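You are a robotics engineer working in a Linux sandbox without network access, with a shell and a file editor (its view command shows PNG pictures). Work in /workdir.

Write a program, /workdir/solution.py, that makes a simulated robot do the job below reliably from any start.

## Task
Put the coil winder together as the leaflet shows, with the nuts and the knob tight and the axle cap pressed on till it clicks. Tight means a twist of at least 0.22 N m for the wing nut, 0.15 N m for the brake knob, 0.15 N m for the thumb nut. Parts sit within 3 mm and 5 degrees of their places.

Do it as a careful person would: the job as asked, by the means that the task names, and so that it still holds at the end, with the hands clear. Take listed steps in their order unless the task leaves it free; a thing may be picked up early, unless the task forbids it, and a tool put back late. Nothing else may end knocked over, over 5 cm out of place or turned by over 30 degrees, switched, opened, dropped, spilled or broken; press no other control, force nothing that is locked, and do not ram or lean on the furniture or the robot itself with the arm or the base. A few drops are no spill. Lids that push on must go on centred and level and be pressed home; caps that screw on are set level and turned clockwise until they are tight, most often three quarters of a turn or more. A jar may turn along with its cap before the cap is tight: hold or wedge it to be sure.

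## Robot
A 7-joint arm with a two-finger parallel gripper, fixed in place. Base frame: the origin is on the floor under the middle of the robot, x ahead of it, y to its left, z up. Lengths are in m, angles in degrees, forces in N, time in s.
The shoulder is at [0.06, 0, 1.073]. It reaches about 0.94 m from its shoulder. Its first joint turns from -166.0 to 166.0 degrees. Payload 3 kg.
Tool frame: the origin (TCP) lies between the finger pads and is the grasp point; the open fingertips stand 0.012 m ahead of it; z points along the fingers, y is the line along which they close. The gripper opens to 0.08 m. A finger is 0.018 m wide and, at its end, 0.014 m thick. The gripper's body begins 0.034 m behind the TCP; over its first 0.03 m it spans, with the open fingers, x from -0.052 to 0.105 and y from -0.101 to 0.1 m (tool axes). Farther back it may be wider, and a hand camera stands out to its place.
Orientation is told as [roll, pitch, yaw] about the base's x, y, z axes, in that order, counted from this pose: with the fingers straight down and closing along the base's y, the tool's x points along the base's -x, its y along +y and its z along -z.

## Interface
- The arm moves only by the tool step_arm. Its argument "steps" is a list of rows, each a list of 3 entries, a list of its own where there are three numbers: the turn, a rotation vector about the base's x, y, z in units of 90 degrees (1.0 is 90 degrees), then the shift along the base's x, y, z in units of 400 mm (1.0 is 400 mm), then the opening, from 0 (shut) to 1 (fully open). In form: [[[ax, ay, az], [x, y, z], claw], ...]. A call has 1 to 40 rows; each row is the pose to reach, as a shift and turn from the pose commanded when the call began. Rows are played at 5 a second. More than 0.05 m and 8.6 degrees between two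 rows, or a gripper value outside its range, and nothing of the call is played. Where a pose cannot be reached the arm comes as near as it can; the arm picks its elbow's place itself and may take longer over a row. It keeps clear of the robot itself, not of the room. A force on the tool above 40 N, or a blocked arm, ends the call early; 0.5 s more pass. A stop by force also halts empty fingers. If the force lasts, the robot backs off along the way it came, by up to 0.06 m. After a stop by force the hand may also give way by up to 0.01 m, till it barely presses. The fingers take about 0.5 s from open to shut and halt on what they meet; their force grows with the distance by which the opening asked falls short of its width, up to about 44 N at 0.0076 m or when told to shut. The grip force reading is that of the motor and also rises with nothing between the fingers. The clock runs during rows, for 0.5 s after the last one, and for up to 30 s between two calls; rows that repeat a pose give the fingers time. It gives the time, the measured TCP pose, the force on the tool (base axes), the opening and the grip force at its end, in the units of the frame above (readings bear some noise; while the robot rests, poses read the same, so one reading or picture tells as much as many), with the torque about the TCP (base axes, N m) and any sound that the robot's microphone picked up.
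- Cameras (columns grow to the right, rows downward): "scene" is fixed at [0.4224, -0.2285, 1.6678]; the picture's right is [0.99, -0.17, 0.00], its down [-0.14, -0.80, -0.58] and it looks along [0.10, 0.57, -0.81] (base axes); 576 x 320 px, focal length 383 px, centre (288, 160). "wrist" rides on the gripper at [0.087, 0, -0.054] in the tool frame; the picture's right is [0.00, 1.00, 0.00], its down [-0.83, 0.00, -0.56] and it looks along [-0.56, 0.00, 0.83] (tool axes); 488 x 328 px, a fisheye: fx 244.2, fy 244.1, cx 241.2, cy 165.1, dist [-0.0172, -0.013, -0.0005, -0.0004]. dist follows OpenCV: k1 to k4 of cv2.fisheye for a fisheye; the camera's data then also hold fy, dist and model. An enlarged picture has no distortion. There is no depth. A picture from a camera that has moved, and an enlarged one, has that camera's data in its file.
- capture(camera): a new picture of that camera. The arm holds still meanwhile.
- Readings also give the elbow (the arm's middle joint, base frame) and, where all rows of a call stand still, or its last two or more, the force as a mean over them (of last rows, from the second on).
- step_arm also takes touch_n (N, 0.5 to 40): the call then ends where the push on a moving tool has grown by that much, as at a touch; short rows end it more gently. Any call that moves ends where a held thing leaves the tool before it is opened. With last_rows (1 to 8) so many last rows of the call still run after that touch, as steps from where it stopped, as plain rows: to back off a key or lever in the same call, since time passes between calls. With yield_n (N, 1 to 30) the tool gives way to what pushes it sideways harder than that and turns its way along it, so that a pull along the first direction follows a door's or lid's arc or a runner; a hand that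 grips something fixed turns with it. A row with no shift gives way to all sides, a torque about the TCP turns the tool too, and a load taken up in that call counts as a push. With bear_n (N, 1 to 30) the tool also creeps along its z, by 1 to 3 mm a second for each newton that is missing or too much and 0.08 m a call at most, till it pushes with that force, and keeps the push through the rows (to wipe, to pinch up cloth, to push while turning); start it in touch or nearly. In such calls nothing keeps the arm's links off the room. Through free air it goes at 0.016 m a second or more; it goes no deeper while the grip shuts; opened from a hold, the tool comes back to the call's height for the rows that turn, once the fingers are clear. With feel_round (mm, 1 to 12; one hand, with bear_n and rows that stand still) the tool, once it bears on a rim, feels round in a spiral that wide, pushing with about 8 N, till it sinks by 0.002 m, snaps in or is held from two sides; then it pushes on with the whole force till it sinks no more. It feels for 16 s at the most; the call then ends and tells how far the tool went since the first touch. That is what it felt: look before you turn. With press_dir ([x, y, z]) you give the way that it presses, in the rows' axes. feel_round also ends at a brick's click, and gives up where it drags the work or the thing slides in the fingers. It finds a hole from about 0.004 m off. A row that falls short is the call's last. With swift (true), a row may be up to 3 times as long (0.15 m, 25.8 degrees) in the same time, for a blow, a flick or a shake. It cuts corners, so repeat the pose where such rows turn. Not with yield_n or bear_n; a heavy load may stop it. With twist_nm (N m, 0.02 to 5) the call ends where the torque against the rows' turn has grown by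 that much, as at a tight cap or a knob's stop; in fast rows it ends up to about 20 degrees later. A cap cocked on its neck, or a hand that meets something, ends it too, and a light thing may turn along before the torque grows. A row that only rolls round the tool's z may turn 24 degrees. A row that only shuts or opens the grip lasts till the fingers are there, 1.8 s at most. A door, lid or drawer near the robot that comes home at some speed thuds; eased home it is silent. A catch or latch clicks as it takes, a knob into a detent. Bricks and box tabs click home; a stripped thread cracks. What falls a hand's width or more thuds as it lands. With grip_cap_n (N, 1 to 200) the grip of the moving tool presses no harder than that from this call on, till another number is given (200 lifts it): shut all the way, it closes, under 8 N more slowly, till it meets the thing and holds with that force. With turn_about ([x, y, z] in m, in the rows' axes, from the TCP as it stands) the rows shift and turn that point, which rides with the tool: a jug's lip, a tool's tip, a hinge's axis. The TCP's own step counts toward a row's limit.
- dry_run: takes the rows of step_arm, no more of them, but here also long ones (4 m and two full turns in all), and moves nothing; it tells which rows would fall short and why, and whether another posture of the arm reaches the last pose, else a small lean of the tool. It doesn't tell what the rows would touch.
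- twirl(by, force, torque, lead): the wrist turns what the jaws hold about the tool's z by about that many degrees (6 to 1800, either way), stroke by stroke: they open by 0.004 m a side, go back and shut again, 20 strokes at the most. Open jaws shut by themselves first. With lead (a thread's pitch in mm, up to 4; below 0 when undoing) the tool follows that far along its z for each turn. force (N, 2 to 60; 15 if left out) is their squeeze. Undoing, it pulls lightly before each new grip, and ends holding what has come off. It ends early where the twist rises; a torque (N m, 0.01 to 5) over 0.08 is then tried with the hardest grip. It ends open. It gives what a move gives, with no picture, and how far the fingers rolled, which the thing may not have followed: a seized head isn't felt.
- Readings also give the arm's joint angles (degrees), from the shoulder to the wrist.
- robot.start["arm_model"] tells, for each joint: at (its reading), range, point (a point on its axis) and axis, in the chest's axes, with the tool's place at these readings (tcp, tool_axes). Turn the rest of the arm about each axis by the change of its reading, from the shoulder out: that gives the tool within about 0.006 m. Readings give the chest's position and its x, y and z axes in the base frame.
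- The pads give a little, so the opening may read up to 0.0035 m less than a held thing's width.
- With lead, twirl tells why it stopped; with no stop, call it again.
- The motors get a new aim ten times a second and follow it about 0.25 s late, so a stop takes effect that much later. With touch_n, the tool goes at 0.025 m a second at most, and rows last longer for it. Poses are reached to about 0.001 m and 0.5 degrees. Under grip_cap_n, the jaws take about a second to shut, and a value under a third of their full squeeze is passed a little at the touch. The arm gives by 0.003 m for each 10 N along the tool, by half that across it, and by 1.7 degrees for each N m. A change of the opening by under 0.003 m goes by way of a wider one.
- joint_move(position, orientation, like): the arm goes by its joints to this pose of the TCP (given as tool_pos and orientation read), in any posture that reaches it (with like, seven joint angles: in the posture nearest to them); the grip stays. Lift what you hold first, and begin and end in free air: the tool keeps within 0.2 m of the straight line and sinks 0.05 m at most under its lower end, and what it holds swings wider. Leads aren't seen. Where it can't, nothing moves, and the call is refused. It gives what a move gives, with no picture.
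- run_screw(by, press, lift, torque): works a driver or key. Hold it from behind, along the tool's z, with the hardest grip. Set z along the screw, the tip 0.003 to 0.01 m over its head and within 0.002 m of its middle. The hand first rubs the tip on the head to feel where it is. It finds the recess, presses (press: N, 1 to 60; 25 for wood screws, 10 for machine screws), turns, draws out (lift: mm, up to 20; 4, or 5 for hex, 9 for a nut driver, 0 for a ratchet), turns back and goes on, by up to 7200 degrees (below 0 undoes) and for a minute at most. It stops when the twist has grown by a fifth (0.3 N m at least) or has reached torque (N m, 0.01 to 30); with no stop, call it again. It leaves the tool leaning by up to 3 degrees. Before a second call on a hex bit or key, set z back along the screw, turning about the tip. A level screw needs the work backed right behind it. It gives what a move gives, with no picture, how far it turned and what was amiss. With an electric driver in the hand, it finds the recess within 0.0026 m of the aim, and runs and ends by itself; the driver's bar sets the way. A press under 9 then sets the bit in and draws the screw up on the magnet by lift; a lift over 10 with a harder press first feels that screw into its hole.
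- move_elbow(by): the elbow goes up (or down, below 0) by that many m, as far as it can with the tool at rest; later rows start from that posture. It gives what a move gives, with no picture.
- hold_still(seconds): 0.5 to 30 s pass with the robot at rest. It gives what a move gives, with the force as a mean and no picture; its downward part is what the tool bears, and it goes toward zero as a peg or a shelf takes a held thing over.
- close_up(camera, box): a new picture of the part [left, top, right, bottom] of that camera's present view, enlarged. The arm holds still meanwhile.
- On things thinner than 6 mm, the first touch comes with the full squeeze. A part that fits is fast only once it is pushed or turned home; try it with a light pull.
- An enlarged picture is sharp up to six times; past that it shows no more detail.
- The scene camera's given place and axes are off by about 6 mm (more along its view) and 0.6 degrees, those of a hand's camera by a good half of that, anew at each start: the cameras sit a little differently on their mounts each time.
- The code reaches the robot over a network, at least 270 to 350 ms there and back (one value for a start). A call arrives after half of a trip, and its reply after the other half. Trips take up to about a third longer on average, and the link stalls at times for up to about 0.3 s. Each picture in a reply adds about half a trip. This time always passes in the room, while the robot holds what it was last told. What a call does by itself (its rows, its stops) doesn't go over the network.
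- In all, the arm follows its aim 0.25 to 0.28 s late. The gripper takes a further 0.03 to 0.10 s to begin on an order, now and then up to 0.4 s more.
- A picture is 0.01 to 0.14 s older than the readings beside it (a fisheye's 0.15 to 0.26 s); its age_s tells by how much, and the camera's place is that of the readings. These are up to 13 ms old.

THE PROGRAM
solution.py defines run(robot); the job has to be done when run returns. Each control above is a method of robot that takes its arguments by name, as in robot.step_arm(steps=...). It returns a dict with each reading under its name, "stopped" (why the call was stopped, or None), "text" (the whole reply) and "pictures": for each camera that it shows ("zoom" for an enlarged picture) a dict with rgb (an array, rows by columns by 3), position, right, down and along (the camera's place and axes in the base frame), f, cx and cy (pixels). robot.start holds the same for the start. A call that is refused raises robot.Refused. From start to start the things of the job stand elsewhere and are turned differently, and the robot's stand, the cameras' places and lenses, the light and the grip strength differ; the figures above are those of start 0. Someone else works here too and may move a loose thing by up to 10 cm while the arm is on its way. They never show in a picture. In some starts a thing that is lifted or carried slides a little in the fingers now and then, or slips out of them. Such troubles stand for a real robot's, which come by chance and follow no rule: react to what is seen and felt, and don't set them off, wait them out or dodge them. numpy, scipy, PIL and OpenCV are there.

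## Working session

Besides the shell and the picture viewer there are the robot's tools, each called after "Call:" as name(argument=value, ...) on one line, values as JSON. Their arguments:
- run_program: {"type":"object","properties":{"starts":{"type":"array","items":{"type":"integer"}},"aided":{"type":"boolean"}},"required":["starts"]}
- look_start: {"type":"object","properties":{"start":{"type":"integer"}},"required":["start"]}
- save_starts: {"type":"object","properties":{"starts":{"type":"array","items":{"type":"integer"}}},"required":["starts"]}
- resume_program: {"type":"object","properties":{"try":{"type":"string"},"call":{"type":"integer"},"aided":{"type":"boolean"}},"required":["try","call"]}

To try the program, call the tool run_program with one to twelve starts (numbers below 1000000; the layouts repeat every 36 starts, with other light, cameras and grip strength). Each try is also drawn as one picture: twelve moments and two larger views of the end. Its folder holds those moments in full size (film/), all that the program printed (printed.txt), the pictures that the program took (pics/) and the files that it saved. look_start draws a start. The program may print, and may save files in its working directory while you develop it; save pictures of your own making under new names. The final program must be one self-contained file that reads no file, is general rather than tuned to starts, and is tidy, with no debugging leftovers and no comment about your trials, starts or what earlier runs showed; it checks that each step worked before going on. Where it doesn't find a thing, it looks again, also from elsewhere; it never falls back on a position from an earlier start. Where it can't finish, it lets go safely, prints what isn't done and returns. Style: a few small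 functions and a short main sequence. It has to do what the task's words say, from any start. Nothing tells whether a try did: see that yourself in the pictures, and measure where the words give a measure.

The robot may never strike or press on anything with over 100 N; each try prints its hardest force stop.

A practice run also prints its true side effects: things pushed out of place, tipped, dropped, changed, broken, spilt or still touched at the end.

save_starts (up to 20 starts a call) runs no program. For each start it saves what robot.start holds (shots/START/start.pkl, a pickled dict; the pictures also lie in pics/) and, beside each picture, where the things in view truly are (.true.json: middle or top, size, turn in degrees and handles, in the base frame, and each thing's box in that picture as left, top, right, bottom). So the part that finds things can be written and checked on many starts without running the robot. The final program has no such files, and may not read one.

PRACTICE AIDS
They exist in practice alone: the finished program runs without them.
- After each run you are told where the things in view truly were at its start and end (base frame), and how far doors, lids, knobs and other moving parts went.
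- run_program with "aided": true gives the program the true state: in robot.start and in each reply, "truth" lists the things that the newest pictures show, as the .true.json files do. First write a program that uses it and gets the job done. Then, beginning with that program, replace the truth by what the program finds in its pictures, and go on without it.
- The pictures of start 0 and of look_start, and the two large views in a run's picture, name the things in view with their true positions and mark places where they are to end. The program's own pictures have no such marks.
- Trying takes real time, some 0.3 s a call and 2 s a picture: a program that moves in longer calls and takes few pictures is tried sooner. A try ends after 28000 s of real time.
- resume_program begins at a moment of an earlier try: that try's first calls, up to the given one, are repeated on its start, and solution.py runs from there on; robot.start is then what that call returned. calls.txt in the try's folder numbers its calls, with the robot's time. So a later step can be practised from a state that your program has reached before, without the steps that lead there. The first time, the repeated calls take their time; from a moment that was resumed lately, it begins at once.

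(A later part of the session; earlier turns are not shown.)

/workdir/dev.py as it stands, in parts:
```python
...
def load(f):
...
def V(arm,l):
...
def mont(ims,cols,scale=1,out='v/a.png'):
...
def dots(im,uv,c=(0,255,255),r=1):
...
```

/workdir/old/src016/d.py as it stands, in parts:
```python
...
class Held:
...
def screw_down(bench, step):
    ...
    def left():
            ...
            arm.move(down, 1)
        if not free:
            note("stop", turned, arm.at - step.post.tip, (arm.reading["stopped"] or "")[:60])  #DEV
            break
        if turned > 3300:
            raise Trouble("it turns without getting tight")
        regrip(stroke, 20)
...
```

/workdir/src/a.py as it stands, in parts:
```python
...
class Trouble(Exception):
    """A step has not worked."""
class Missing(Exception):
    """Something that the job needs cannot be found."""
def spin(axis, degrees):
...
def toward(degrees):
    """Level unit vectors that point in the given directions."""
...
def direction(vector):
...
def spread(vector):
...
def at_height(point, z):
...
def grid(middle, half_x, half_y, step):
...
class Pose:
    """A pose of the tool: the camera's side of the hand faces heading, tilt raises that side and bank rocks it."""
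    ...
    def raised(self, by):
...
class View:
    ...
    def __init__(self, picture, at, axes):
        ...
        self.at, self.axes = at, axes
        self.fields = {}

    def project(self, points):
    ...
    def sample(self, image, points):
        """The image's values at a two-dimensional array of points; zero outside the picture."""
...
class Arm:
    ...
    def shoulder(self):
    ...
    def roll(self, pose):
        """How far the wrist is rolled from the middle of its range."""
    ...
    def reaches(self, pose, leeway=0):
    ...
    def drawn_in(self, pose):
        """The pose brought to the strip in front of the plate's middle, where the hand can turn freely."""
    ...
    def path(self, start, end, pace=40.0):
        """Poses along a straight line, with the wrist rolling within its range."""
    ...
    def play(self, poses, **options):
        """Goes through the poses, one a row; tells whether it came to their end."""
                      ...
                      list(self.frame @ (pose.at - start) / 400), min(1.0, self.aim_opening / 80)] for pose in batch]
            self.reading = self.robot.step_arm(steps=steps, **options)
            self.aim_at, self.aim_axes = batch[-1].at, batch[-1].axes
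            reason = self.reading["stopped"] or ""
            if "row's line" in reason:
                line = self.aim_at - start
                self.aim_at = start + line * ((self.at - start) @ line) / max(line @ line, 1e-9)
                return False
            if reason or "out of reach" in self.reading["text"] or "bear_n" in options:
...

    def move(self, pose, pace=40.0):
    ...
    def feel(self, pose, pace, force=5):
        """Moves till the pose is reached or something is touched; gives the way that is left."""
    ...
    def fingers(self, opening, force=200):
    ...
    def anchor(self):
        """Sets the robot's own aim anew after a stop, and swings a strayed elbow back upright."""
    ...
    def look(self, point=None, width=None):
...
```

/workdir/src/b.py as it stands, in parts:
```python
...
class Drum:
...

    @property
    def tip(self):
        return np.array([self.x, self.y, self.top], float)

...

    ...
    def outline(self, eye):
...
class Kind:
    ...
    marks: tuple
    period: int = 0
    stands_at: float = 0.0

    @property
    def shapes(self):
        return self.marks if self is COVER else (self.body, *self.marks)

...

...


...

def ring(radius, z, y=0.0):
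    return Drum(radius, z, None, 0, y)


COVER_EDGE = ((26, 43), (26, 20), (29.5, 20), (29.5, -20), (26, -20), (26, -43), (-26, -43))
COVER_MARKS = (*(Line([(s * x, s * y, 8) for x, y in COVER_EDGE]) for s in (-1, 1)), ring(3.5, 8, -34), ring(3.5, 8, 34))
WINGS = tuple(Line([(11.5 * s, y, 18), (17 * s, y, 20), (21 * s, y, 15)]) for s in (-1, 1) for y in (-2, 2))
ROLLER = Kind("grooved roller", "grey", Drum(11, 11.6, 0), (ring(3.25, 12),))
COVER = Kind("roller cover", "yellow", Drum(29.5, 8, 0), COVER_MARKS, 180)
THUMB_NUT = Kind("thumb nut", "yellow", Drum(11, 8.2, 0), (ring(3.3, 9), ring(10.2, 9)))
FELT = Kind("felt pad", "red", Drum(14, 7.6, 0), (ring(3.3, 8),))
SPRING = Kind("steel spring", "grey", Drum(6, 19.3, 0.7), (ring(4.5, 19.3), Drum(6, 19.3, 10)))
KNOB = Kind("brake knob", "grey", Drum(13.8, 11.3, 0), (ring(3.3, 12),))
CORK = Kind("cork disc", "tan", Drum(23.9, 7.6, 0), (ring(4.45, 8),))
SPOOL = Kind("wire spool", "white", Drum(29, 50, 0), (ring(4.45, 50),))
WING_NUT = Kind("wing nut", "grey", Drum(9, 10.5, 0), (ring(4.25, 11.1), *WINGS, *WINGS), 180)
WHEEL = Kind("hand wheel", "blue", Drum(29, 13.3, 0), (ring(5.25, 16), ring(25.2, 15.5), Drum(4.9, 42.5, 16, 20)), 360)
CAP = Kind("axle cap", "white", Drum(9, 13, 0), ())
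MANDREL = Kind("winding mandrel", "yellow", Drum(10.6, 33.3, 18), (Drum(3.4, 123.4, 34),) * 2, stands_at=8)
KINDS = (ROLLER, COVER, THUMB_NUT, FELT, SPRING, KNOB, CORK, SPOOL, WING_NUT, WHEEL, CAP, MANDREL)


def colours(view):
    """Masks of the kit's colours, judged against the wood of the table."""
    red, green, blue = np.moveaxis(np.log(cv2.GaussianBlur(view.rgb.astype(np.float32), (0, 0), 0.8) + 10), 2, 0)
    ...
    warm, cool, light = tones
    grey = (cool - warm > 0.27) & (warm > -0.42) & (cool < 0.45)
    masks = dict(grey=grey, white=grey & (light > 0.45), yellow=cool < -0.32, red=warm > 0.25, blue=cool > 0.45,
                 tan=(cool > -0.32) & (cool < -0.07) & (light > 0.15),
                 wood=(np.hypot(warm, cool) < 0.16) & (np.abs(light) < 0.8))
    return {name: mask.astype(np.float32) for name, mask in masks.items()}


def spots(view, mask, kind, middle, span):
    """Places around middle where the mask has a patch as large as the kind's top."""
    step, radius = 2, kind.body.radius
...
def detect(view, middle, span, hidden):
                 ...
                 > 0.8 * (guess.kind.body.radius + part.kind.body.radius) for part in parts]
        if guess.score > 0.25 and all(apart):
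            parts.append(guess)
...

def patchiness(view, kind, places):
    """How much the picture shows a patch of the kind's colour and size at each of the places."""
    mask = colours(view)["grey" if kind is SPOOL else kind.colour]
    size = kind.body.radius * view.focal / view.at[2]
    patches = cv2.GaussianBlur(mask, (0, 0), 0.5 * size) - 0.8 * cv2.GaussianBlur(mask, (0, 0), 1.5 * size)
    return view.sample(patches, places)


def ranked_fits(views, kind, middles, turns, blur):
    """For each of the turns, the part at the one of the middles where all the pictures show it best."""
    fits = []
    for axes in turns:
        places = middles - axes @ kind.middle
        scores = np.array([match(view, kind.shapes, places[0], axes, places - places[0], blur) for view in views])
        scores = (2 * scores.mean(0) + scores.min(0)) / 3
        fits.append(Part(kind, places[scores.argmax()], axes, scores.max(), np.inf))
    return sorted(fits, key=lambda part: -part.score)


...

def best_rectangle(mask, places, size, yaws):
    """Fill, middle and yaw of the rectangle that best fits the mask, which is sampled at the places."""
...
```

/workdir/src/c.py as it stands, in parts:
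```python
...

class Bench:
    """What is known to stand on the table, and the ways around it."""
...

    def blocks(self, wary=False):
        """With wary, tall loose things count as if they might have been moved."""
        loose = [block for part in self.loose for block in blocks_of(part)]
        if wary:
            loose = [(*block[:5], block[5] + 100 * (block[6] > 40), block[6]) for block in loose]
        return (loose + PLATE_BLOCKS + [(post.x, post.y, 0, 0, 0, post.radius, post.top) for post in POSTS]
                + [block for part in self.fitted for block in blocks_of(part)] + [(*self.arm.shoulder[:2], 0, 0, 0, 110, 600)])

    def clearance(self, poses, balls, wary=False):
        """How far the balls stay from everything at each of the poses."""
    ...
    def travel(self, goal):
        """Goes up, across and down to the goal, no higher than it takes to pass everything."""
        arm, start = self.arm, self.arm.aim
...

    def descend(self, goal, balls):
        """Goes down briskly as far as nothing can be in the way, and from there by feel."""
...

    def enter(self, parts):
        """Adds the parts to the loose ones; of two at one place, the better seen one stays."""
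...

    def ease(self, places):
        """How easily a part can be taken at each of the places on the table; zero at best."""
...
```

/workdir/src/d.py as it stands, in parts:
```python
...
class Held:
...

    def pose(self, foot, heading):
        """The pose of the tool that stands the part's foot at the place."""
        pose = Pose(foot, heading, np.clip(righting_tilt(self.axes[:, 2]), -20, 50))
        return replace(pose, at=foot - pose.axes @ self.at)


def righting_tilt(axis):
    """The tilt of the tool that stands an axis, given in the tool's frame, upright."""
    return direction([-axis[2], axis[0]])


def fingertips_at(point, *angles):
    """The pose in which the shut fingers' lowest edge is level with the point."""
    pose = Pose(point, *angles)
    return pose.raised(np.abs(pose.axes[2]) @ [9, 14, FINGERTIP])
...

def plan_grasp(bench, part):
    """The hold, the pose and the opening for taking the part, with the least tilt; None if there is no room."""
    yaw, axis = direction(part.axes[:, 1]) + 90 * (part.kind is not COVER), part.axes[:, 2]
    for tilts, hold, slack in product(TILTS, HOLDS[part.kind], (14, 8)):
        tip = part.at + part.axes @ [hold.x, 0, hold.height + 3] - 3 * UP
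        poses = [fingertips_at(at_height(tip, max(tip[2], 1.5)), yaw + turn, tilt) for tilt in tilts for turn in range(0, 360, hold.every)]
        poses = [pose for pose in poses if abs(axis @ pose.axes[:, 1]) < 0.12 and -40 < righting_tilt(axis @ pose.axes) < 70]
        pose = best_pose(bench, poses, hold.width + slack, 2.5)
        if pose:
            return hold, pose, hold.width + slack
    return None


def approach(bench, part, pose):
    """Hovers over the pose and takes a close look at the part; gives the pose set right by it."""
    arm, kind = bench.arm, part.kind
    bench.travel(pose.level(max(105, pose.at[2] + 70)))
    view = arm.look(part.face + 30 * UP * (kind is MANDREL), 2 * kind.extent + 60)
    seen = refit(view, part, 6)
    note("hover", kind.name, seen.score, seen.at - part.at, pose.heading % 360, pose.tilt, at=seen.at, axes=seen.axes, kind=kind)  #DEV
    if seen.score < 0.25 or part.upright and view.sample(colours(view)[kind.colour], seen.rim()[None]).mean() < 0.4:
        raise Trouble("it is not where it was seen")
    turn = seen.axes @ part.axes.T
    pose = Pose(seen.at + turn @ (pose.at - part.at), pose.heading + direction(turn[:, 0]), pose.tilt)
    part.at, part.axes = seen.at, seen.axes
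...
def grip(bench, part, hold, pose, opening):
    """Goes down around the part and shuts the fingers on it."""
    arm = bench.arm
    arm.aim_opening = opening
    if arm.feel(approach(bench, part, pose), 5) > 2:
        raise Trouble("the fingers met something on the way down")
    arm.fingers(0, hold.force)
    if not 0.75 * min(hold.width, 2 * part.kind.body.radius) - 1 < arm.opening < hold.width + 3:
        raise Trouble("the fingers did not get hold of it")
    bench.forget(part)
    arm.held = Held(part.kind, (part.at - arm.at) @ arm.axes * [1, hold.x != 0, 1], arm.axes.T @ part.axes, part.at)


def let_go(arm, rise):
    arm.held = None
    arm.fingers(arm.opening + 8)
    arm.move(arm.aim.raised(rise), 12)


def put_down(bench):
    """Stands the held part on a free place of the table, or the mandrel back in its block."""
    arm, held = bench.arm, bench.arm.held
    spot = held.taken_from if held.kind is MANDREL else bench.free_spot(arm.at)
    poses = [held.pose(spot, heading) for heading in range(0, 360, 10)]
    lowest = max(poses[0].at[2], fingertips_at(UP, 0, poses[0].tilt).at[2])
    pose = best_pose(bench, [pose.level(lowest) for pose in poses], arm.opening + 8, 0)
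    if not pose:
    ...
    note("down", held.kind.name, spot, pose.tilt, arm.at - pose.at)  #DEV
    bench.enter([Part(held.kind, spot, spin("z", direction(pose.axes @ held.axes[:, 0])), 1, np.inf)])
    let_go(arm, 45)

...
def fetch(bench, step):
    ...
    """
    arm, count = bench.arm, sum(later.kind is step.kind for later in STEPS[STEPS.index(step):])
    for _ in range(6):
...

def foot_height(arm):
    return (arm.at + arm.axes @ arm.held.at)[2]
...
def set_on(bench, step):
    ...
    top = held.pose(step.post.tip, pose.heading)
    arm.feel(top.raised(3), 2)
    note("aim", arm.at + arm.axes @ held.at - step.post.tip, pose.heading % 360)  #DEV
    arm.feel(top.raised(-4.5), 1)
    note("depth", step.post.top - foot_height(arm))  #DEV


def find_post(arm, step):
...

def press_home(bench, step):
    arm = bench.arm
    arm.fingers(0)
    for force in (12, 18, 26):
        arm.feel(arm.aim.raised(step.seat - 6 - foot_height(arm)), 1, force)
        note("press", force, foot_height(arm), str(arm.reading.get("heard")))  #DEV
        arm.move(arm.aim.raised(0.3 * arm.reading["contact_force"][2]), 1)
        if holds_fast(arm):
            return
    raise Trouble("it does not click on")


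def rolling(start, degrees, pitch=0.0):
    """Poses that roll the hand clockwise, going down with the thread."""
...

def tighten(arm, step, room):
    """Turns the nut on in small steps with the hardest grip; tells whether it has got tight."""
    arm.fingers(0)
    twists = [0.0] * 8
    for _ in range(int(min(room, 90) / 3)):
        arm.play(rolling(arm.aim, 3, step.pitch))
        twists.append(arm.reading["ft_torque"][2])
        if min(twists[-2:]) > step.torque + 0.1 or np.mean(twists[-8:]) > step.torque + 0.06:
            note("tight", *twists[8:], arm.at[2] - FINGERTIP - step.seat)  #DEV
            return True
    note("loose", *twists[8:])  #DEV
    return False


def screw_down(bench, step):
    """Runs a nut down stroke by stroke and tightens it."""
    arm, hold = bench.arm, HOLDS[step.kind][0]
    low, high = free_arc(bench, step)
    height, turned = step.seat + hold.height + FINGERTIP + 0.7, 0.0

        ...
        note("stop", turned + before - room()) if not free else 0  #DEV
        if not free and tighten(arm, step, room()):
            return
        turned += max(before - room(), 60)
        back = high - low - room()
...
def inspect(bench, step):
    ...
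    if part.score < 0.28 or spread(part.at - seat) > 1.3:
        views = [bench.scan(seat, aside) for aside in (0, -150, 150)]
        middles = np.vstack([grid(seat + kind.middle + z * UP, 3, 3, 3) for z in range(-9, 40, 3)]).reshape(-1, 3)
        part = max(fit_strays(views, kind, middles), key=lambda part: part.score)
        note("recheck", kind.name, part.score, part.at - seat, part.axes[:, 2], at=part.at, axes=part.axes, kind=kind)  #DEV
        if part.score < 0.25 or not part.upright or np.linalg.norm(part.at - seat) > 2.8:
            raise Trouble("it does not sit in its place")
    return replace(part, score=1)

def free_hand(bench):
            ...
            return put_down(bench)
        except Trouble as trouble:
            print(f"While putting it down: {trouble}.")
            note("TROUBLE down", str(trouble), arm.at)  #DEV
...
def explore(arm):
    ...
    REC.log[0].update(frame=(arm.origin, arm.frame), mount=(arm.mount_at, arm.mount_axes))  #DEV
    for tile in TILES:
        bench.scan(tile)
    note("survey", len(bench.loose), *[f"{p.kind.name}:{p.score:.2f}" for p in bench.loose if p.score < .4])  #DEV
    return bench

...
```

View /workdir/v/a.png

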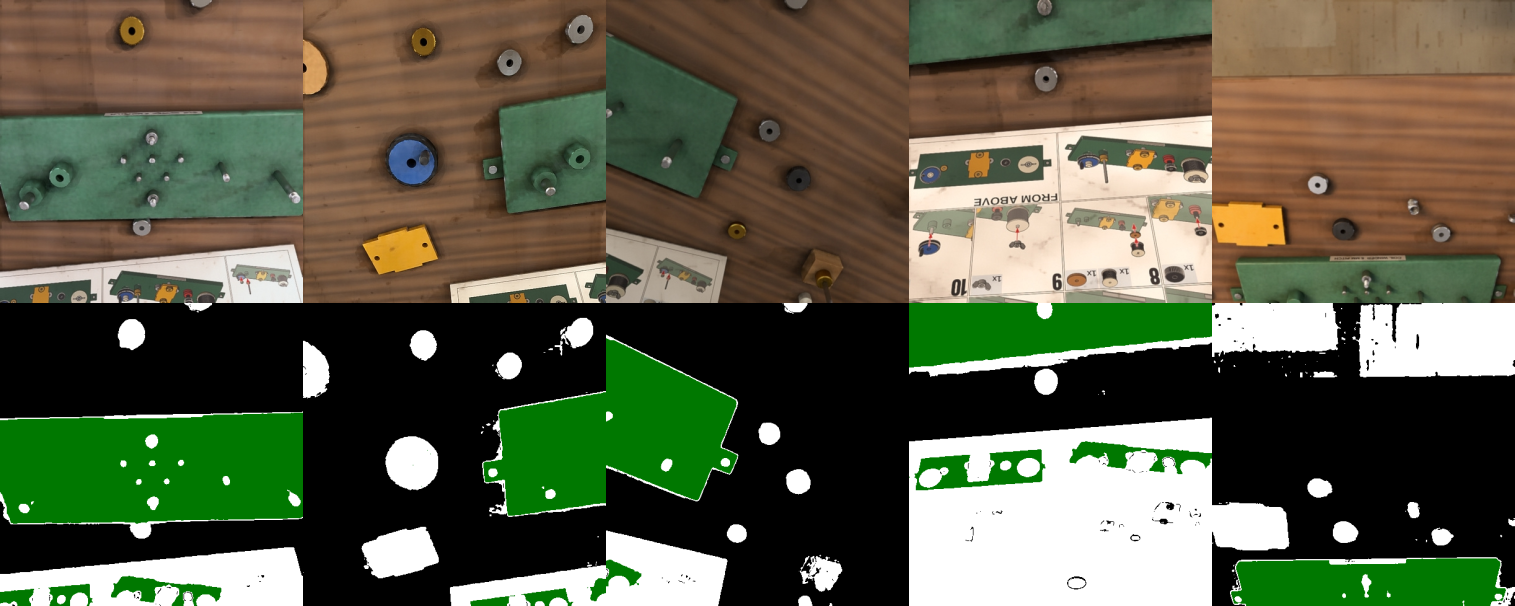

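```bash
cd /workdir; cat > ed.py <<'E'
def sub(f,old,new,n=1):
    s=open(f).read(); assert s.count(old)>=1,(f,old[:60]); assert n!=1 or s.count(old)==1,('many',old[:60]); open(f,'w').write(s.replace(old,new))
def between(f,a,b,new):
    s=open(f).read(); i=s.index(a); j=s.index(b,i) if b else len(s); open(f,'w').write(s[:i]+new+s[j:])
A,B,C,D=['src/%s.py'%x for x in 'abcd']
E
python3 - <<'E'
from ed import *
# ---- a
sub(A,'''            self.reading = self.robot.step_arm(steps=steps, **options)
            self.aim_at, self.aim_axes = batch[-1].at, batch[-1].axes
            reason = self.reading["stopped"] or ""
            if "row's line" in reason:
                line = self.aim_at - start
                self.aim_at = start + line * ((self.at - start) @ line) / max(line @ line, 1e-9)
''','''            self.reading = self.robot.step_arm(steps=steps, **options)
            self.aim_at, self.aim_axes = batch[-1].at, batch[-1].axes
            reason = self.reading["stopped"] or ""
            if "row's line" in reason:
                line = self.aim_at - start
                self.aim_at, self.adrift = start + line * ((self.at - start) @ line) / max(line @ line, 1e-9), True
''')
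# ---- b
between(B,'''    period: int = 0
''','''    @property
    def shapes''','''    period: int = 0
    count: int = 1
    stands_at: float = 0.0

''')
between(B,'def ring(','KINDS =','''def ring(radius, z, y=0.0):
    return Drum(radius, z, None, 0, y)


def bore(radius, z, y=0.0):
    return ring(radius, z, y), ring(radius, 0, y)


COVER_EDGE = ((26, 43), (26, 20), (29.5, 20), (29.5, -20), (26, -20), (26, -43), (-26, -43))
COVER_MARKS = (*(Line([(s * x, s * y, 8) for x, y in COVER_EDGE]) for s in (-1, 1)), ring(3.5, 8, -34), ring(3.5, 8, 34))
WINGS = tuple(Line([(11.5 * s, y, 18), (17 * s, y, 20), (21 * s, y, 15)]) for s in (-1, 1) for y in (-2, 2))
ROLLER = Kind("grooved roller", "grey", Drum(11, 11.5, 0.4), (*bore(3.25, 12), Groove(9.8, 6)), count=5)
COVER = Kind("roller cover", "yellow", Drum(29.5, 8, 0), COVER_MARKS, 180)
THUMB_NUT = Kind("thumb nut", "yellow", Drum(11, 8.2, 0), (*bore(3.3, 9), ring(10.2, 9)), count=2)
FELT = Kind("felt pad", "red", Drum(14, 7.6, 0), bore(3.3, 8), count=2)
SPRING = Kind("steel spring", "grey", Drum(6, 19.3, 0.7), (*bore(4.5, 19.3), Drum(6, 19.3, 10)))
KNOB = Kind("brake knob", "grey", Drum(13.8, 11.3, 0), bore(3.3, 12))
CORK = Kind("cork disc", "tan", Drum(23.9, 7.6, 0), bore(4.45, 8))
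SPOOL = Kind("wire spool", "white", Drum(29, 50, 0), bore(4.45, 50))
WING_NUT = Kind("wing nut", "grey", Drum(9, 10.5, 0), (*bore(4.25, 11.1), *WINGS, *WINGS), 180)
WHEEL = Kind("hand wheel", "blue", Drum(29, 13.3, 0), (*bore(5.25, 16), ring(25.2, 15.5), Drum(4.9, 42.5, 16, 20)), 360)
CAP = Kind("axle cap", "white", Drum(9, 12.1, 0), (Groove(9, 7), ring(5.2, 0)))
MANDREL = Kind("winding mandrel", "yellow", Drum(10.6, 33.3, 18), (Drum(3.4, 123.4, 34),) * 2, stands_at=8)
''')
between(B,'''    grey = (cool - warm''','def spots','''    grey = (cool - warm > 0.27) & (warm > -0.42) & (cool < 0.45)
    tan = (cool > -0.32) & (cool < -0.07) & (light > 0.15)
    wood, plate = (np.hypot(warm, cool) < 0.16) & (np.abs(light) < 0.8), (warm < -0.42) & (cool < 0.2)
    masks = dict(grey=grey, white=grey & (light > 0.45), yellow=cool < -0.32, red=warm > 0.25, blue=cool > 0.45,
                 tan=tan, wood=wood, thing=(tan | ~wood) & ~plate)
    return {name: mask.astype(np.float32) for name, mask in masks.items()}


''')
between(B,'def patchiness','def best_rectangle','''def blobs(mask, places):
    """The middles of the mask's patches that are large enough to be a part, largest first."""
    _, labels, stats, _ = cv2.connectedComponentsWithStats((cv2.blur(mask, (5, 5)) > 0.5).astype(np.uint8))
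    return [places[labels == label].mean(0) for label in np.argsort(-stats[:, -1]) if label and 12 < stats[label, -1] < 2500]


def patchiness(view, mask, kind, places):
    """How much the mask shows a patch of the kind's size at each of the places."""
    size = kind.body.radius * view.focal / view.at[2]
    return view.sample(cv2.GaussianBlur(mask, (0, 0), 0.5 * size) - 0.6 * cv2.GaussianBlur(mask, (0, 0), 1.5 * size), places)


def attitudes(kind, fallen):
    """Axes of the part as it may stand upright, or as it may have fallen."""
    most = {COVER: 45, WING_NUT: 180, WHEEL: 180, CAP: 180}.get(kind, 90)
    leans, ways = ([94], 120) if kind is MANDREL else (range(15, most + 1, 15), 20)
    return [spin("ZYZ", (way, lean, yaw - way)) for lean in (leans if fallen else [0])
            for way in np.linspace(0, 360, 1 + int(ways * toward(lean)[1]), endpoint=False)
            for yaw in range(0, kind.period or 1, 20 if fallen else 10)]


def ranked_fits(views, kind, middles, turns, slack):
    """For each of the turns, the part at the one of the middles where all the pictures show it best."""
    fits, blur = [], max(round(slack * views[0].focal / views[0].at[2]), 1)
    for axes in turns:
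        places = middles - axes @ kind.middle
        scores = np.array([match(view, kind.shapes, places[0], axes, places - places[0], blur) for view in views])
        scores = (2 * scores.mean(0) + scores.min(0)) / 3
        fits.append(Part(kind, places[scores.argmax()], axes, scores.max()))
    return sorted(fits, key=lambda part: -part.score)


def polish(views, part, freedom):
    """Improves the part's match by small shifts, and by small turns about the free axes."""
    around = np.array(list(product((0, -1, 1), repeat=3)))
    lever = min(4, 120 / max(part.kind.extent, *(shape.top for shape in part.kind.shapes if isinstance(shape, Drum))))
    for step in (1.5, 1.5, 1.5, 0.8, 0.8, 0.4, 0.4):
        turns = [spin("xyz", lever * step * turn) @ part.axes for turn in np.unique(around * freedom, axis=0)]
        part = ranked_fits(views, part.kind, part.middle + step * around, turns, 0.3 + 0.6 * step)[0]
    return part


def fit_strays(views, kind, middles, fallen):
    """The best matches of a part with its middle near one of those given."""
    for guess in ranked_fits(views, kind, middles, attitudes(kind, fallen), 1.7)[:8 if fallen else 3]:
        part = polish(views, guess, [1, 1, 1])
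        way, lean = direction(part.axes[:, 2]), np.degrees(np.arccos(np.clip(part.axes[2, 2], -1, 1)))
        if lean < 20:
            level = polish(views, replace(part, axes=spin("z", direction(part.axes[:, 0]))), [0, 0, 1])
            yield replace(level, score=level.score + 0.04)
        if not part.upright:
            yield part if kind.period else replace(part, axes=spin("ZY", (way, lean)))


''')
# ---- c
between(C,'class Bench:','    def blocks(self','''def ground(places, blocks):
    """The places, each brought to the top of the block that lies under it, or to the table."""
    tops = [block[6] * (block_distance(places * [1, 1, 0], [block]) < 0) for block in blocks]
    return places * [1, 1, 0] + np.max(tops, 0)[..., None] * UP


class Bench:
    """What is known to stand on the table, and the ways around it."""

    def __init__(self, arm, leaflet):
        self.arm, self.leaflet = arm, leaflet
        self.loose, self.fitted, self.backdrops = [], [], []

    def solids(self):
        return PLATE_BLOCKS + [block for part in self.loose + self.fitted for block in blocks_of(part)]

    def lacking(self):
        """The kinds of which not all parts are accounted for."""
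        return [kind for kind in KINDS if sum(part.kind is kind for part in self.loose + self.fitted) < kind.count]

''')
between(C,'    def blocks(self','    def clearance','''    def blocks(self, wary=False):
        """With wary, tall loose things count as if they might have been moved."""
        moved = [(*block[:5], block[5] + 100, block[6]) for part in self.loose for block in blocks_of(part) if wary and block[6] > 40]
        posts = [(post.x, post.y, 0, 0, 0, post.radius, post.top) for post in POSTS]
        return self.solids() + moved + posts + [(*self.arm.shoulder[:2], 0, 0, 0, 110, 600)]

''')
between(C,'''        """Goes up, across''','    def descend','''        """Goes across to the goal at a height where it passes everything."""
        arm, start = self.arm, self.arm.aim
        balls = hand_balls(max(arm.opening, arm.aim_opening))
        if arm.held:
            balls = np.vstack([balls, arm.held.balls()])
        low, high = sorted((start.at[2], goal.at[2]))
        routes = [start, goal], [start, arm.drawn_in(start), arm.drawn_in(goal), goal]
        for z, route in product([*np.arange(high, 420, 8), *np.arange(low, high, 8)[::-1]], routes):
            stops = [stop.level(z) for stop in route]
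            poses = [pose for leg in zip(stops, stops[1:]) for pose in arm.path(*leg, pace=12)]
            if all(arm.reaches(pose, leeway=5) for pose in poses):
                gaps = self.clearance(poses, balls, wary=True)
                if gaps.min() > np.clip(min(gaps[0], gaps[-1]) - 1, 1 if z >= high else 8, 8):
                    break
        else:
            raise Trouble("there is no free way")
        if abs(z - start.at[2]) > 1:
            arm.move(stops[0], 25)
        arm.anchor()
        for stop in stops[1:] + [goal] * bool(z < goal.at[2]):
            arm.move(stop)
        if z > goal.at[2] + 1:
            self.descend(goal, balls)

''')
between(C,'    def enter(self','    def ease','''    def glance(self, place, width, aside=0):
        self.travel(self.arm.outlook(at_height(place, 0), aside))
        return self.arm.look(place, width)

    def unexplained(self, view):
        """A mask of what is neither table, plate nor a known part."""
        mask = colours(view)["thing"]
        for part in self.loose + self.fitted:
            points = outline(view, (part.kind.body, *part.kind.marks), part.at, part.axes)[0]
            pixels = view.project(points[:, None] + 2 * toward(np.arange(0.0, 360, 60))).reshape(-1, 2)
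            cv2.fillConvexPoly(mask, cv2.convexHull(pixels.clip(-1e4, 1e4).astype(np.int32)), 0)
        return mask

''')
open(C,'a').write('''

def survey(bench):
    """Looks over the table, notes the parts, and keeps what else the pictures show as a backdrop."""
    views = [bench.glance(tile, 310) for tile in TILES]
    parts = [part for tile, view in zip(TILES, views) for part in detect(view, tile, 220, bench.hidden)]
    for part in sorted(parts, key=lambda part: -part.evidence):
        if part.score > SURE and block_distance(at_height(part.at, 0), bench.solids()) > 0.5 * part.kind.body.radius:
            bench.loose.append(part)
    for tile, view in zip(TILES, views):
        bench.backdrops.append((tile, view, cv2.dilate(bench.unexplained(view), None, iterations=3)))


def suspects(bench):
    """Places where a lacking part may lie, each with the score that it takes to believe in it.

    What is new since the survey comes first, then the tops of the fitted parts, then anything unexplained.
    """
    backdrops = sorted(bench.backdrops, key=lambda backdrop: spread(backdrop[0] - bench.arm.at))
    for aside in (0, -150, 150):
        for tile, before, clutter in backdrops:
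            view, places = bench.glance(tile, 310, aside), grid(tile, 180, 180, 2)
            wood = colours(view)["wood"] * (1 - colours(view)["tan"])
            bench.loose = [part for part in bench.loose if view.sample(wood, part.rim()[None]).mean() < 0.8 or not part.upright]
            fresh = view.sample(bench.unexplained(view), places) * (1 if aside else before.sample(1 - clutter, places))
            yield from ((place, SURE if aside else 0.27) for place in blobs(fresh, places) if not bench.leaflet.hides(view, place))
        yield from ((part.face, SURE) for part in bench.fitted[::-1])


def examine(bench, place):
    """The lacking part that best matches what is seen around the place from three sides."""
    views = [bench.glance(place, 190, aside) for aside in (0, -150, 150)]
    masks, solids = [bench.unexplained(view) for view in views], bench.solids()
    floor = ground(grid(place, 54, 54, 3), solids)
    space = np.vstack([floor + z * UP for z in range(4, 76, 3)])
    posts = [at_height(post.tip, z) for post in POSTS if spread(post.tip - place) < 50 for z in np.arange(PLATE_TOP, post.top, 3)]

    def judged(part):
        base = max(ground(part.at, solids)[2], part.kind.stands_at)
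        if part.upright and abs(part.at[2] - base) < 2.5:
            part.at = at_height(part.at, base)
        free = min(block_distance(part.middle, solids), bench.leaflet.distance(part.middle), part.middle[2]) > 2
        borne = min(block_distance(part.middle, bench.blocks()), part.middle[2]) < part.kind.extent + 8
        return replace(part, score=part.score * (free and borne))

    fits = []
    for fallen in (False, True):
        for kind in bench.lacking():
            patches = np.min([patchiness(view, mask, kind, space) for view, mask in zip(views, masks)], 0)
            middles = space.reshape(-1, 3)[np.argsort(-patches * (bench.leaflet.distance(space) > 4), None)[:1000]]
            if not fallen:
                middles = np.vstack([middles, np.vstack([*floor + kind.stands_at * UP, *posts]) + kind.middle])
            fits += map(judged, fit_strays(views, kind, middles, fallen))
        best = max(fits, key=lambda part: part.score)
        if best.score > 0.5:
            break
    note("stray", best.kind.name, best.score, best.at, best.axes[:, 2], place, at=best.at, axes=best.axes, kind=best.kind)  #DEV
    return best


def search(bench, kinds):
    """Looks till all parts of these kinds are accounted for, or nowhere is left to look."""
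    places, tried = suspects(bench), []
    while set(kinds) & set(bench.lacking()) and (suspect := next(places, None)):
        place, least = suspect
        if all(spread(place - other) > 25 for other in tried):
            part = examine(bench, place)
            if part.score > least:
                bench.loose.insert(0, part)
            else:
                tried.append(place)


def find(bench, kind):
    search(bench, [kind])
    for part in bench.loose:
        if part.kind is kind:
            return part
    raise Missing(f"a {kind.name} is nowhere to be seen")
''')
E
```

```text
(no output)
```

```bash
cd /workdir; python3 - <<'E'
from ed import *
between(D,'    def pose(self, foot, heading):','def fingertips_at','''    def pose(self, foot, heading):
        """The pose of the tool that stands the part's foot at the place."""
        pose = Pose(foot, heading, righting(self.kind, self.axes[:, 2])[0])
        return replace(pose, at=foot - pose.axes @ self.at)


def righting(kind, axis):
    """The tilt that best stands a held part's axis, given in the tool's frame, upright, and the lean that is left."""
    needed = direction([-axis[2], axis[0]])
    tilt = np.clip(needed, -50 if kind is MANDREL else -20, 50)
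    return tilt, abs(needed - tilt)


''')
between(D,'def plan_grasp','def approach','''def plan_grasp(bench, part):
    """The hold, the pose and the opening for taking the part, with the least tilt; None if there is no room.

    A fallen part is gripped so that it can be put down nearly upright, or at least on its side.
    """
    kind, axis, across = part.kind, part.axes[:, 2], part.axes[:, int(part.kind is not COVER)]
    lean = np.degrees(np.arccos(np.clip(axis[2], -1, 1)))
    allowed = 1 if kind is MANDREL else lean - 60 if lean > 130 else 0.6 * direction([kind.middle[2], kind.body.radius])
    lowest = part.at[2] + 3.2 if part.upright and part.at[2] > 3 else 1.5
    holds = [hold for hold in HOLDS[kind] if hold.every < 180 or abs(across[2]) < 0.12]
    for tilts, hold, slack in product(TILTS, holds, (14, 8)):
        tip = part.at + part.axes @ [hold.x, 0, hold.height + 3] - 3 * UP
        poses = [fingertips_at(at_height(tip, max(tip[2], lowest)), direction(across) + turn, tilt)
                 for tilt in tilts for turn in range(90, 450, hold.every)]
        poses = [pose for pose in poses if abs(axis @ pose.axes[:, 1]) < 0.12 and righting(kind, axis @ pose.axes)[1] < allowed]
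        pose = best_pose(bench, poses, hold.width + slack, 2.5)
        if pose:
            return hold, pose, hold.width + slack
    return None


''')
sub(D,'pose = Pose(seen.at + turn @ (pose.at - part.at), pose.heading + direction(turn[:, 0]), pose.tilt)','pose = replace(pose, at=seen.at + turn @ (pose.at - part.at), heading=pose.heading + direction(turn[:, 0]))')
sub(D,'''    arm.move(arm.aim.raised(rise), 12)''','''    arm.play(arm.path(arm.aim, arm.aim.raised(rise), 12))''')
sub(D,'''    bench.enter([Part(held.kind, spot, spin("z", direction(pose.axes @ held.axes[:, 0])), 1, np.inf)])
''','''    if righting(held.kind, held.axes[:, 2])[1] < 5:
        bench.loose.insert(0, Part(held.kind, spot, spin("z", direction(pose.axes @ held.axes[:, 0]))))
''')
between(D,'    arm, count = bench.arm, sum(','def foot_height','''    arm = bench.arm
    for _ in range(6):
        part = find(bench, step.kind)
        try:
            grasp = plan_grasp(bench, part)
            if not grasp:
                drag(bench, part)
                continue
            grip(bench, part, *grasp)
        finally:
            bench.forget(part)
        square = step.kind is MANDREL or part.upright and grasp[0] is HOLDS[step.kind][0] and grasp[1].tilt == 0
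        if square and on_post(part, step):
            return False
        if square:
            sight_held(arm)
        arm.move(arm.aim.raised(25), 8)
        if square:
            return True
        put_down(bench)
    raise Trouble("it cannot be gripped squarely")


''')
sub(D,'''    arm.feel(top.raised(3), 2)
''','''    arm.feel(top.raised(3), 2)
    miss = at_height(top.at - arm.at, 0)
    if spread(miss) > 0.9:
        top = replace(top, at=top.at + miss)
        arm.move(top.raised(3))
''')
between(D,'def press_home','def rolling','''def press_home(bench, step):
    arm = bench.arm
    arm.fingers(0)
    for force in (12, 18, 26):
        arm.feel(arm.aim.raised(step.seat - 6 - foot_height(arm)), 1, force)
        note("press", force, foot_height(arm), str(arm.reading.get("heard")))  #DEV
        if "snap" in (arm.reading.get("heard") or ""):
            return
    raise Trouble("it does not click on")


''')
between(D,'def tighten','def screw_down','''def tighten(arm, step, room):
    """Turns the nut on in small steps with the hardest grip; gives the twist that it has borne."""
    arm.fingers(0)
    twists = [0.0] * 3
    while len(twists) < 3 + min(room, 90) // 3 and min(twists[-2:]) < step.torque + 0.1:
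        arm.play(rolling(arm.aim, 3, step.pitch))
        twists.append(arm.reading["ft_torque"][2])
    note("twist", len(twists) - 3, *twists[-3:], np.convolve(twists, np.ones(3) / 3).max())  #DEV
    return np.convolve(twists, np.ones(3) / 3).max()


''')
sub(D,'''    """Runs a nut down stroke by stroke and tightens it."""''','''    """Runs a nut down stroke by stroke and tightens it, with as much twist to spare as the grip allows."""''')
sub(D,'height, turned = step.seat + hold.height + FINGERTIP + 0.7, 0.0','height, turned, spare = step.seat + hold.height + FINGERTIP + 0.7, 0.0, 0.08')
sub(D,'''        if not free and tighten(arm, step, room()):
            return
''','''        if not free:
            if tighten(arm, step, room()) > step.torque + spare:
                return
            spare *= 0.6
''')
between(D,'        views = [bench.scan(seat','        note("recheck"','''        views = [bench.glance(seat, 190, aside) for aside in (0, -150, 150)]
        middles = np.vstack([grid(seat + kind.middle + z * UP, 3, 3, 3) for z in range(-9, 40, 3)]).reshape(-1, 3)
        part = max(fit_strays(views, kind, middles, False), key=lambda part: part.score)
''')
sub(D,'    return replace(part, score=1)','    return part')
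sub(D,'''        except Trouble as trouble:
            print(f"The {step''','''        except (Trouble, bench.arm.robot.Refused) as trouble:
            print(f"The {step''')
sub(D,'''    for tile in TILES:
        bench.scan(tile)
    note("survey", len(bench.loose), *[f"{p.kind.name}:{p.score:.2f}" for p in bench.loose if p.score < .4])  #DEV
''','''    survey(bench)
    note("survey", len(bench.loose), *[f"{p.kind.name}:{p.score:.2f}" for p in bench.loose if p.score < .4])  #DEV
    search(bench, KINDS)
''')
sub(B,'''        if guess.score > 0.25 and all(apart):''','''        if guess.score > 0.25 and all(apart):''')
E
cat > t10.py <<'E'
# offline: survey + novelty blobs + examine on old logs
exec(open('dev.py').read())
ims=[]
for run,first,last in (('017_start1',101,300),('017_start2',119,300),('017_start10',228,260)):
    arm,L=load(f'runs/{run}/log.pkl'); S=[l for l in L if 'pic' in l and 'scan' in l['stack']]
    snap=[l['snap'] for l in L[:first] if 'snap' in l][-1]; K={k.name:k for k in KINDS}
    b=Bench(arm,Leaflet(*map(np.array,snap['leaflet']))); it=iter(S); b.glance=lambda *a:V(arm,next(it))
    t0=time.time(); survey(b); print(run,len(b.loose),[k.name for k in b.lacking()],round(time.time()-t0))
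    b.fitted=[Part(K[n],np.array(a),np.array(x)) for n,a,x,s,e in snap['fitted']]
    for l in L[:first]:
        for t,kw in l.get('notes',[]):
            if t.startswith('hover'): b.loose=[p for p in b.loose if spread(p.at-kw['at'])>12]
    print([k.name for k in b.lacking()])
    T=[l for l in S if first<l['i']<last]; done=0
    for j,l in enumerate(T):
        v=V(arm,l)
        for tile,before,clutter in b.backdrops:
            if np.linalg.norm(before.at-v.at)<5 and np.abs(before.axes-v.axes).max()<.03:
                places=grid(tile,180,180,2); fresh=v.sample(b.unexplained(v),places)*before.sample(1-clutter,places)
                B=[p for p in blobs(fresh,places) if not b.leaflet.hides(v,p)]
                wood=colours(v)['wood']*(1-colours(v)['tan'])
                print(l['i'],tile[:2],[p[:2].round() for p in B],[p.kind.name for p in b.loose if v.sample(wood,p.rim()[None]).mean()>.5])
                for p in B[:2]:
                    if done<3 and len(T)>j+2:
                        done+=1; vs=[V(arm,x) for x in T[j:j+3]]; it=iter(T[j:j+3]); t0=time.time(); f=examine(b,p); print(round(time.time()-t0),'s')
                        for w in vs:
                            u=w.project(f.middle).astype(int).clip(60,427); im=cv2.resize(w.rgb[u[1]-60:u[1]+60,u[0]-60:u[0]+60],None,fx=2,fy=2,interpolation=cv2.INTER_CUBIC)
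                            ims.append(dots(im,(w.project(outline(w,f.kind.shapes,f.at,f.axes)[0])-u+60.25)*2,r=.8))
mont(ims,6)
E
time python3 t10.py
```

```text
017_start1 18 [] 29
['grooved roller']
108 [ 230. -170.] [array([ 322., -192.])] []
stray grooved roller 0.26 [ 313.62 -198.33    0.  ] [0. 0. 1.] [ 322.2  -191.66    0.  ]
3 s
119 [ 230. -170.] [array([ 323., -191.])] []
stray grooved roller 0.25 [ 308.14 -208.99    5.49] [0.47 0.83 0.3 ] [ 322.51 -191.34    0.  ]
3 s
130 [230.  10.] [] []
141 [ 460. -170.] [array([ 316., -194.])] []
stray grooved roller 0.24 [ 317.39 -197.93    0.  ] [0. 0. 1.] [ 315.57 -194.25    0.  ]
4 s
173 [ 230. -170.] [array([ 324., -193.])] []
184 [ 460. -170.] [array([ 317., -195.])] []
195 [230.  10.] [] []
206 [460.  10.] [] []
217 [   0. -170.] [] []
228 [ 0. 10.] [] []
239 [230. 190.] [] []
250 [460. 190.] [] []
260 [  0. 190.] [] []
284 [-230.  190.] [] []
295 [  0. 190.] [] []
017_start2 18 [] 27
['grooved roller']
139 [ 0. 10.] [] []
150 [   0. -170.] [array([ 123., -126.]), array([-106., -278.])] []
stray grooved roller 0.3 [ 97.53 -72.92  29.14] [-0.03  0.88  0.48] [ 122.97 -126.3     0.  ]
3 s
stray grooved roller 0.07 [ -69.23 -335.24    9.43] [-0.71  0.7  -0.  ] [-106.47 -277.76    0.  ]
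3 s
161 [230.  10.] [array([ 118., -127.])] []
stray grooved roller 0.27 [  94.26 -108.57    9.41] [-0.06  0.18  0.98] [ 118.27 -127.      0.  ]
3 s
172 [  0. 190.] [] []
183 [ 230. -170.] [array([ 118., -127.])] []
194 [230. 190.] [] []
205 [-230.   10.] [] []
216 [-230. -170.] [] []
227 [-230.  190.] [] []
237 [460.  10.] [] []
248 [ 460. -170.] [] []
259 [460. 190.] [] []
269 [-460.   10.] [] []
279 [-460. -170.] [] []
290 [-460.  190.] [] []
017_start10 18 [] 28
['roller cover']
real	1m46.337s
user	1m45.554s
sys	0m0.380s
```

View /workdir/v/a.png

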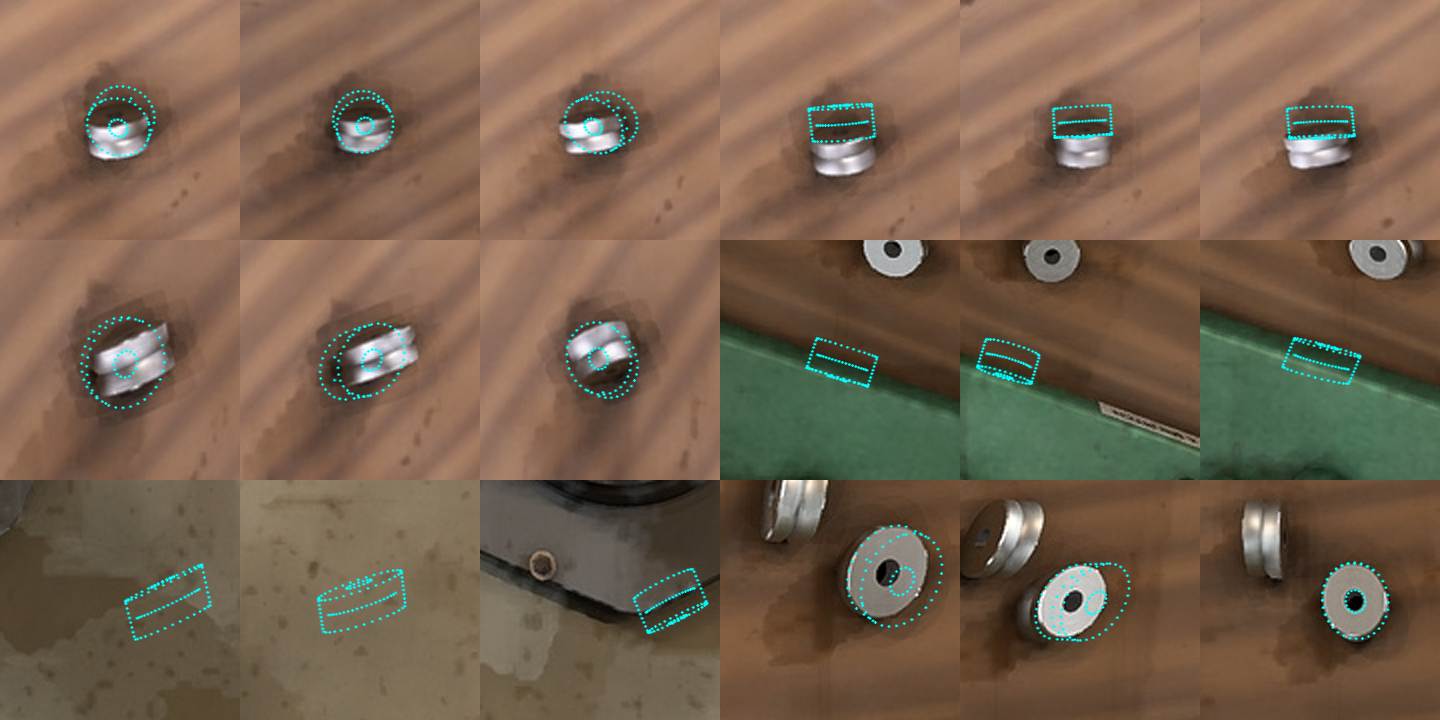

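```bash
cd /workdir; cat > t11.py <<'E'
exec(open('dev.py').read())
ims=[]
for run,i,p in (('017_start1',108,(320,-195)),('017_start1',141,(320,-195)),('017_start2',161,(118,-128)),('017_start2',183,(118,-128))):
    arm,L=load(f'runs/{run}/log.pkl'); vs=[V(arm,l) for l in L[i:] if 'pic' in l][:3]
    mid=grid(np.array([*p,11.]),12,12,1).reshape(-1,3); turns=[spin('ZY',(w,90)) for w in range(0,180,4)]
    for sl in (0.6,1.2,1.7):
        f=ranked_fits(vs,ROLLER,mid,turns,sl)[0]; print(i,sl,round(f.score,2),f.middle,round(direction(f.axes[:,2])))
        if sl==.6: g=f
    f=g; print([[match(v,ROLLER.shapes,f.at,f.axes,np.zeros((1,3)),b)[0].round(2) for v in vs] for b in (1,2,3)], round(vs[0].focal/vs[0].at[2],2))
    for w in vs:
        u=w.project(f.middle).astype(int).clip(40,447); im=cv2.resize(w.rgb[u[1]-40:u[1]+40,u[0]-40:u[0]+40],None,fx=3,fy=3,interpolation=cv2.INTER_CUBIC)
        ims.append(dots(im,(w.project(outline(w,f.kind.shapes,f.at,f.axes)[0])-u+40.33)*3,r=.8))
mont(ims,6)
E
python3 t11.py | sed 's/np.float64//g'
```

```text
108 0.6 0.26 [ 314. -197.   11.] 60
108 1.2 0.19 [ 321. -194.   11.] 52
108 1.7 0.16 [ 320. -194.   11.] 56
[[(0.26), (0.26), (0.27)], [(0.2), (0.15), (0.17)], [(0.14), (0.11), (0.13)]] 1.48
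141 0.6 0.25 [ 316. -198.   11.] 56
141 1.2 0.23 [ 316. -198.   11.] 56
141 1.7 0.22 [ 318. -199.   11.] 60
[[(0.22), (0.3), (0.23)], [(0.22), (0.3), (0.21)], [(0.22), (0.26), (0.17)]] 1.48
161 0.6 0.22 [ 120. -131.   11.] 168
161 1.2 0.19 [ 120. -132.   11.] 172
161 1.7 0.19 [ 120. -132.   11.] 172
[[(0.17), (0.37), (0.2)], [(0.13), (0.24), (0.16)], [(0.12), (0.15), (0.15)]] 1.46
183 0.6 0.26 [ 120. -131.   11.] 168
183 1.2 0.2 [ 120. -131.   11.] 168
183 1.7 0.2 [ 120. -131.   11.] 168
[[(0.24), (0.28), (0.27)], [(0.17), (0.23), (0.23)], [(0.13), (0.17), (0.23)]] 1.37
```

View /workdir/v/a.png

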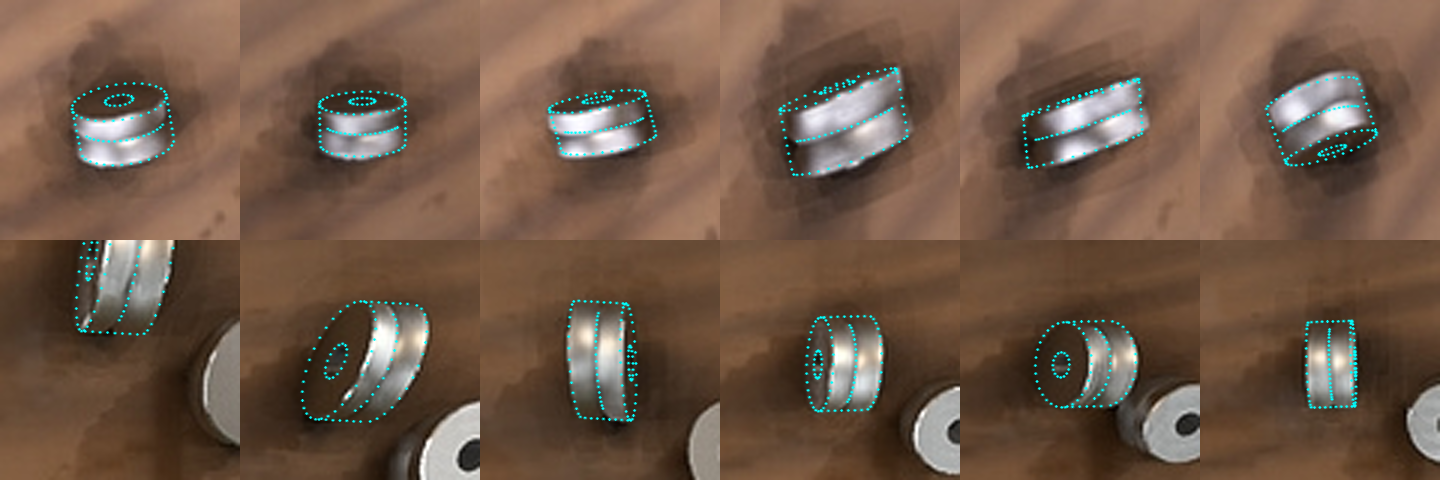

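```bash
cd /workdir; python3 - <<'E'
from ed import *
sub(A,'''        self.fields = {}
''','''        self.fields, self.unexplained = {}, None
''')
between(B,'def patchiness','def attitudes','''def patchiness(view, kind, places):
    """How much the picture shows an unexplained patch of the kind's size at each of the places."""
    size = kind.body.radius * view.focal / view.at[2]
    inner, outer = (cv2.GaussianBlur(view.unexplained, (0, 0), share * size) for share in (0.5, 1.5))
    return view.sample(inner - 0.6 * outer, places)


def cover(view, kind, middle, axes, shifts):
    """How well the part's silhouette covers an unexplained patch at each shift, from -1 to 1."""
    points = outline(view, kind.shapes, middle - axes @ kind.middle, axes)[0]
    hull = points[cv2.convexHull(view.project(points).astype(np.float32), returnPoints=False)[:, 0]] - middle
    hull = np.vstack([hull, (hull + np.roll(hull, 1, 0)) / 2])
    beyond = hull * (1 + 2.5 / np.linalg.norm(hull, axis=1, keepdims=True))
    core, rim, outside = (view.sample(view.unexplained, middle + ring + shifts[:, None]).mean(1) for ring in (0.4 * hull, 0.8 * hull, beyond))
    return (core + rim) / 2 - outside


''')
sub(B,'''        places = middles - axes @ kind.middle
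        scores = np.array([match(view, kind.shapes, places[0], axes, places - places[0], blur) for view in views])
''','''        places, shifts = middles - axes @ kind.middle, middles - middles[0]
        scores = np.array([match(view, kind.shapes, places[0], axes, shifts, blur) + 0.4 * cover(view, kind, middles[0], axes, shifts)
                           for view in views])
''')
sub(C,'''        return self.arm.look(place, width)
''','''        view = self.arm.look(place, width)
        view.unexplained = self.unexplained(view)
        return view
''')
sub(C,'view.sample(bench.unexplained(view), places)','view.sample(view.unexplained, places)')
sub(C,'SURE if aside else 0.27','0.6 if aside else 0.36')
sub(C,'(part.face, SURE)','(part.face, 0.42)')
sub(C,'''    masks, solids = [bench.unexplained(view) for view in views], bench.solids()
''','''    solids = bench.solids()
''')
sub(C,'patchiness(view, mask, kind, space) for view, mask in zip(views, masks)','patchiness(view, kind, space) for view in views')
sub(C,'best.score > 0.5','best.score > 0.75')
s=open('t10.py').read().replace("b.glance=lambda *a:V(arm,next(it))","b.glance=lambda *a:G(b,V(arm,next(it)))").replace("ims=[]","ims=[]\ndef G(b,v): v.unexplained=b.unexplained(v); return v").replace(",('017_start10',228,260)","").replace("300)","200)")
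open('t10.py','w').write(s)
E
time python3 t10.py | grep -A1 stray
```

```text
stray grooved roller 0.63 [ 314.18 -200.16   10.42] [0.41 0.86 0.32] [ 322.2  -191.66    0.  ]
8 s
--
stray grooved roller 0.64 [ 314.26 -200.29   11.16] [0.4  0.86 0.31] [ 322.51 -191.34    0.  ]
8 s
--
stray grooved roller 0.68 [ 312.6  -202.03   11.78] [0.48 0.87 0.09] [ 315.57 -194.25    0.  ]
8 s
--
stray grooved roller 0.49 [ 122.87 -126.98    4.15] [-0.49 -0.39  0.78] [ 122.97 -126.3     0.  ]
8 s
stray grooved roller 0.16 [-110.47 -279.06   -2.17] [0.49 0.15 0.86] [-106.47 -277.76    0.  ]
8 s
--
stray grooved roller 0.48 [ 120.63 -128.83    5.73] [ 0.29 -0.08  0.95] [ 118.27 -127.      0.  ]
8 s
real	1m45.577s
user	1m45.359s
sys	0m0.325s
```

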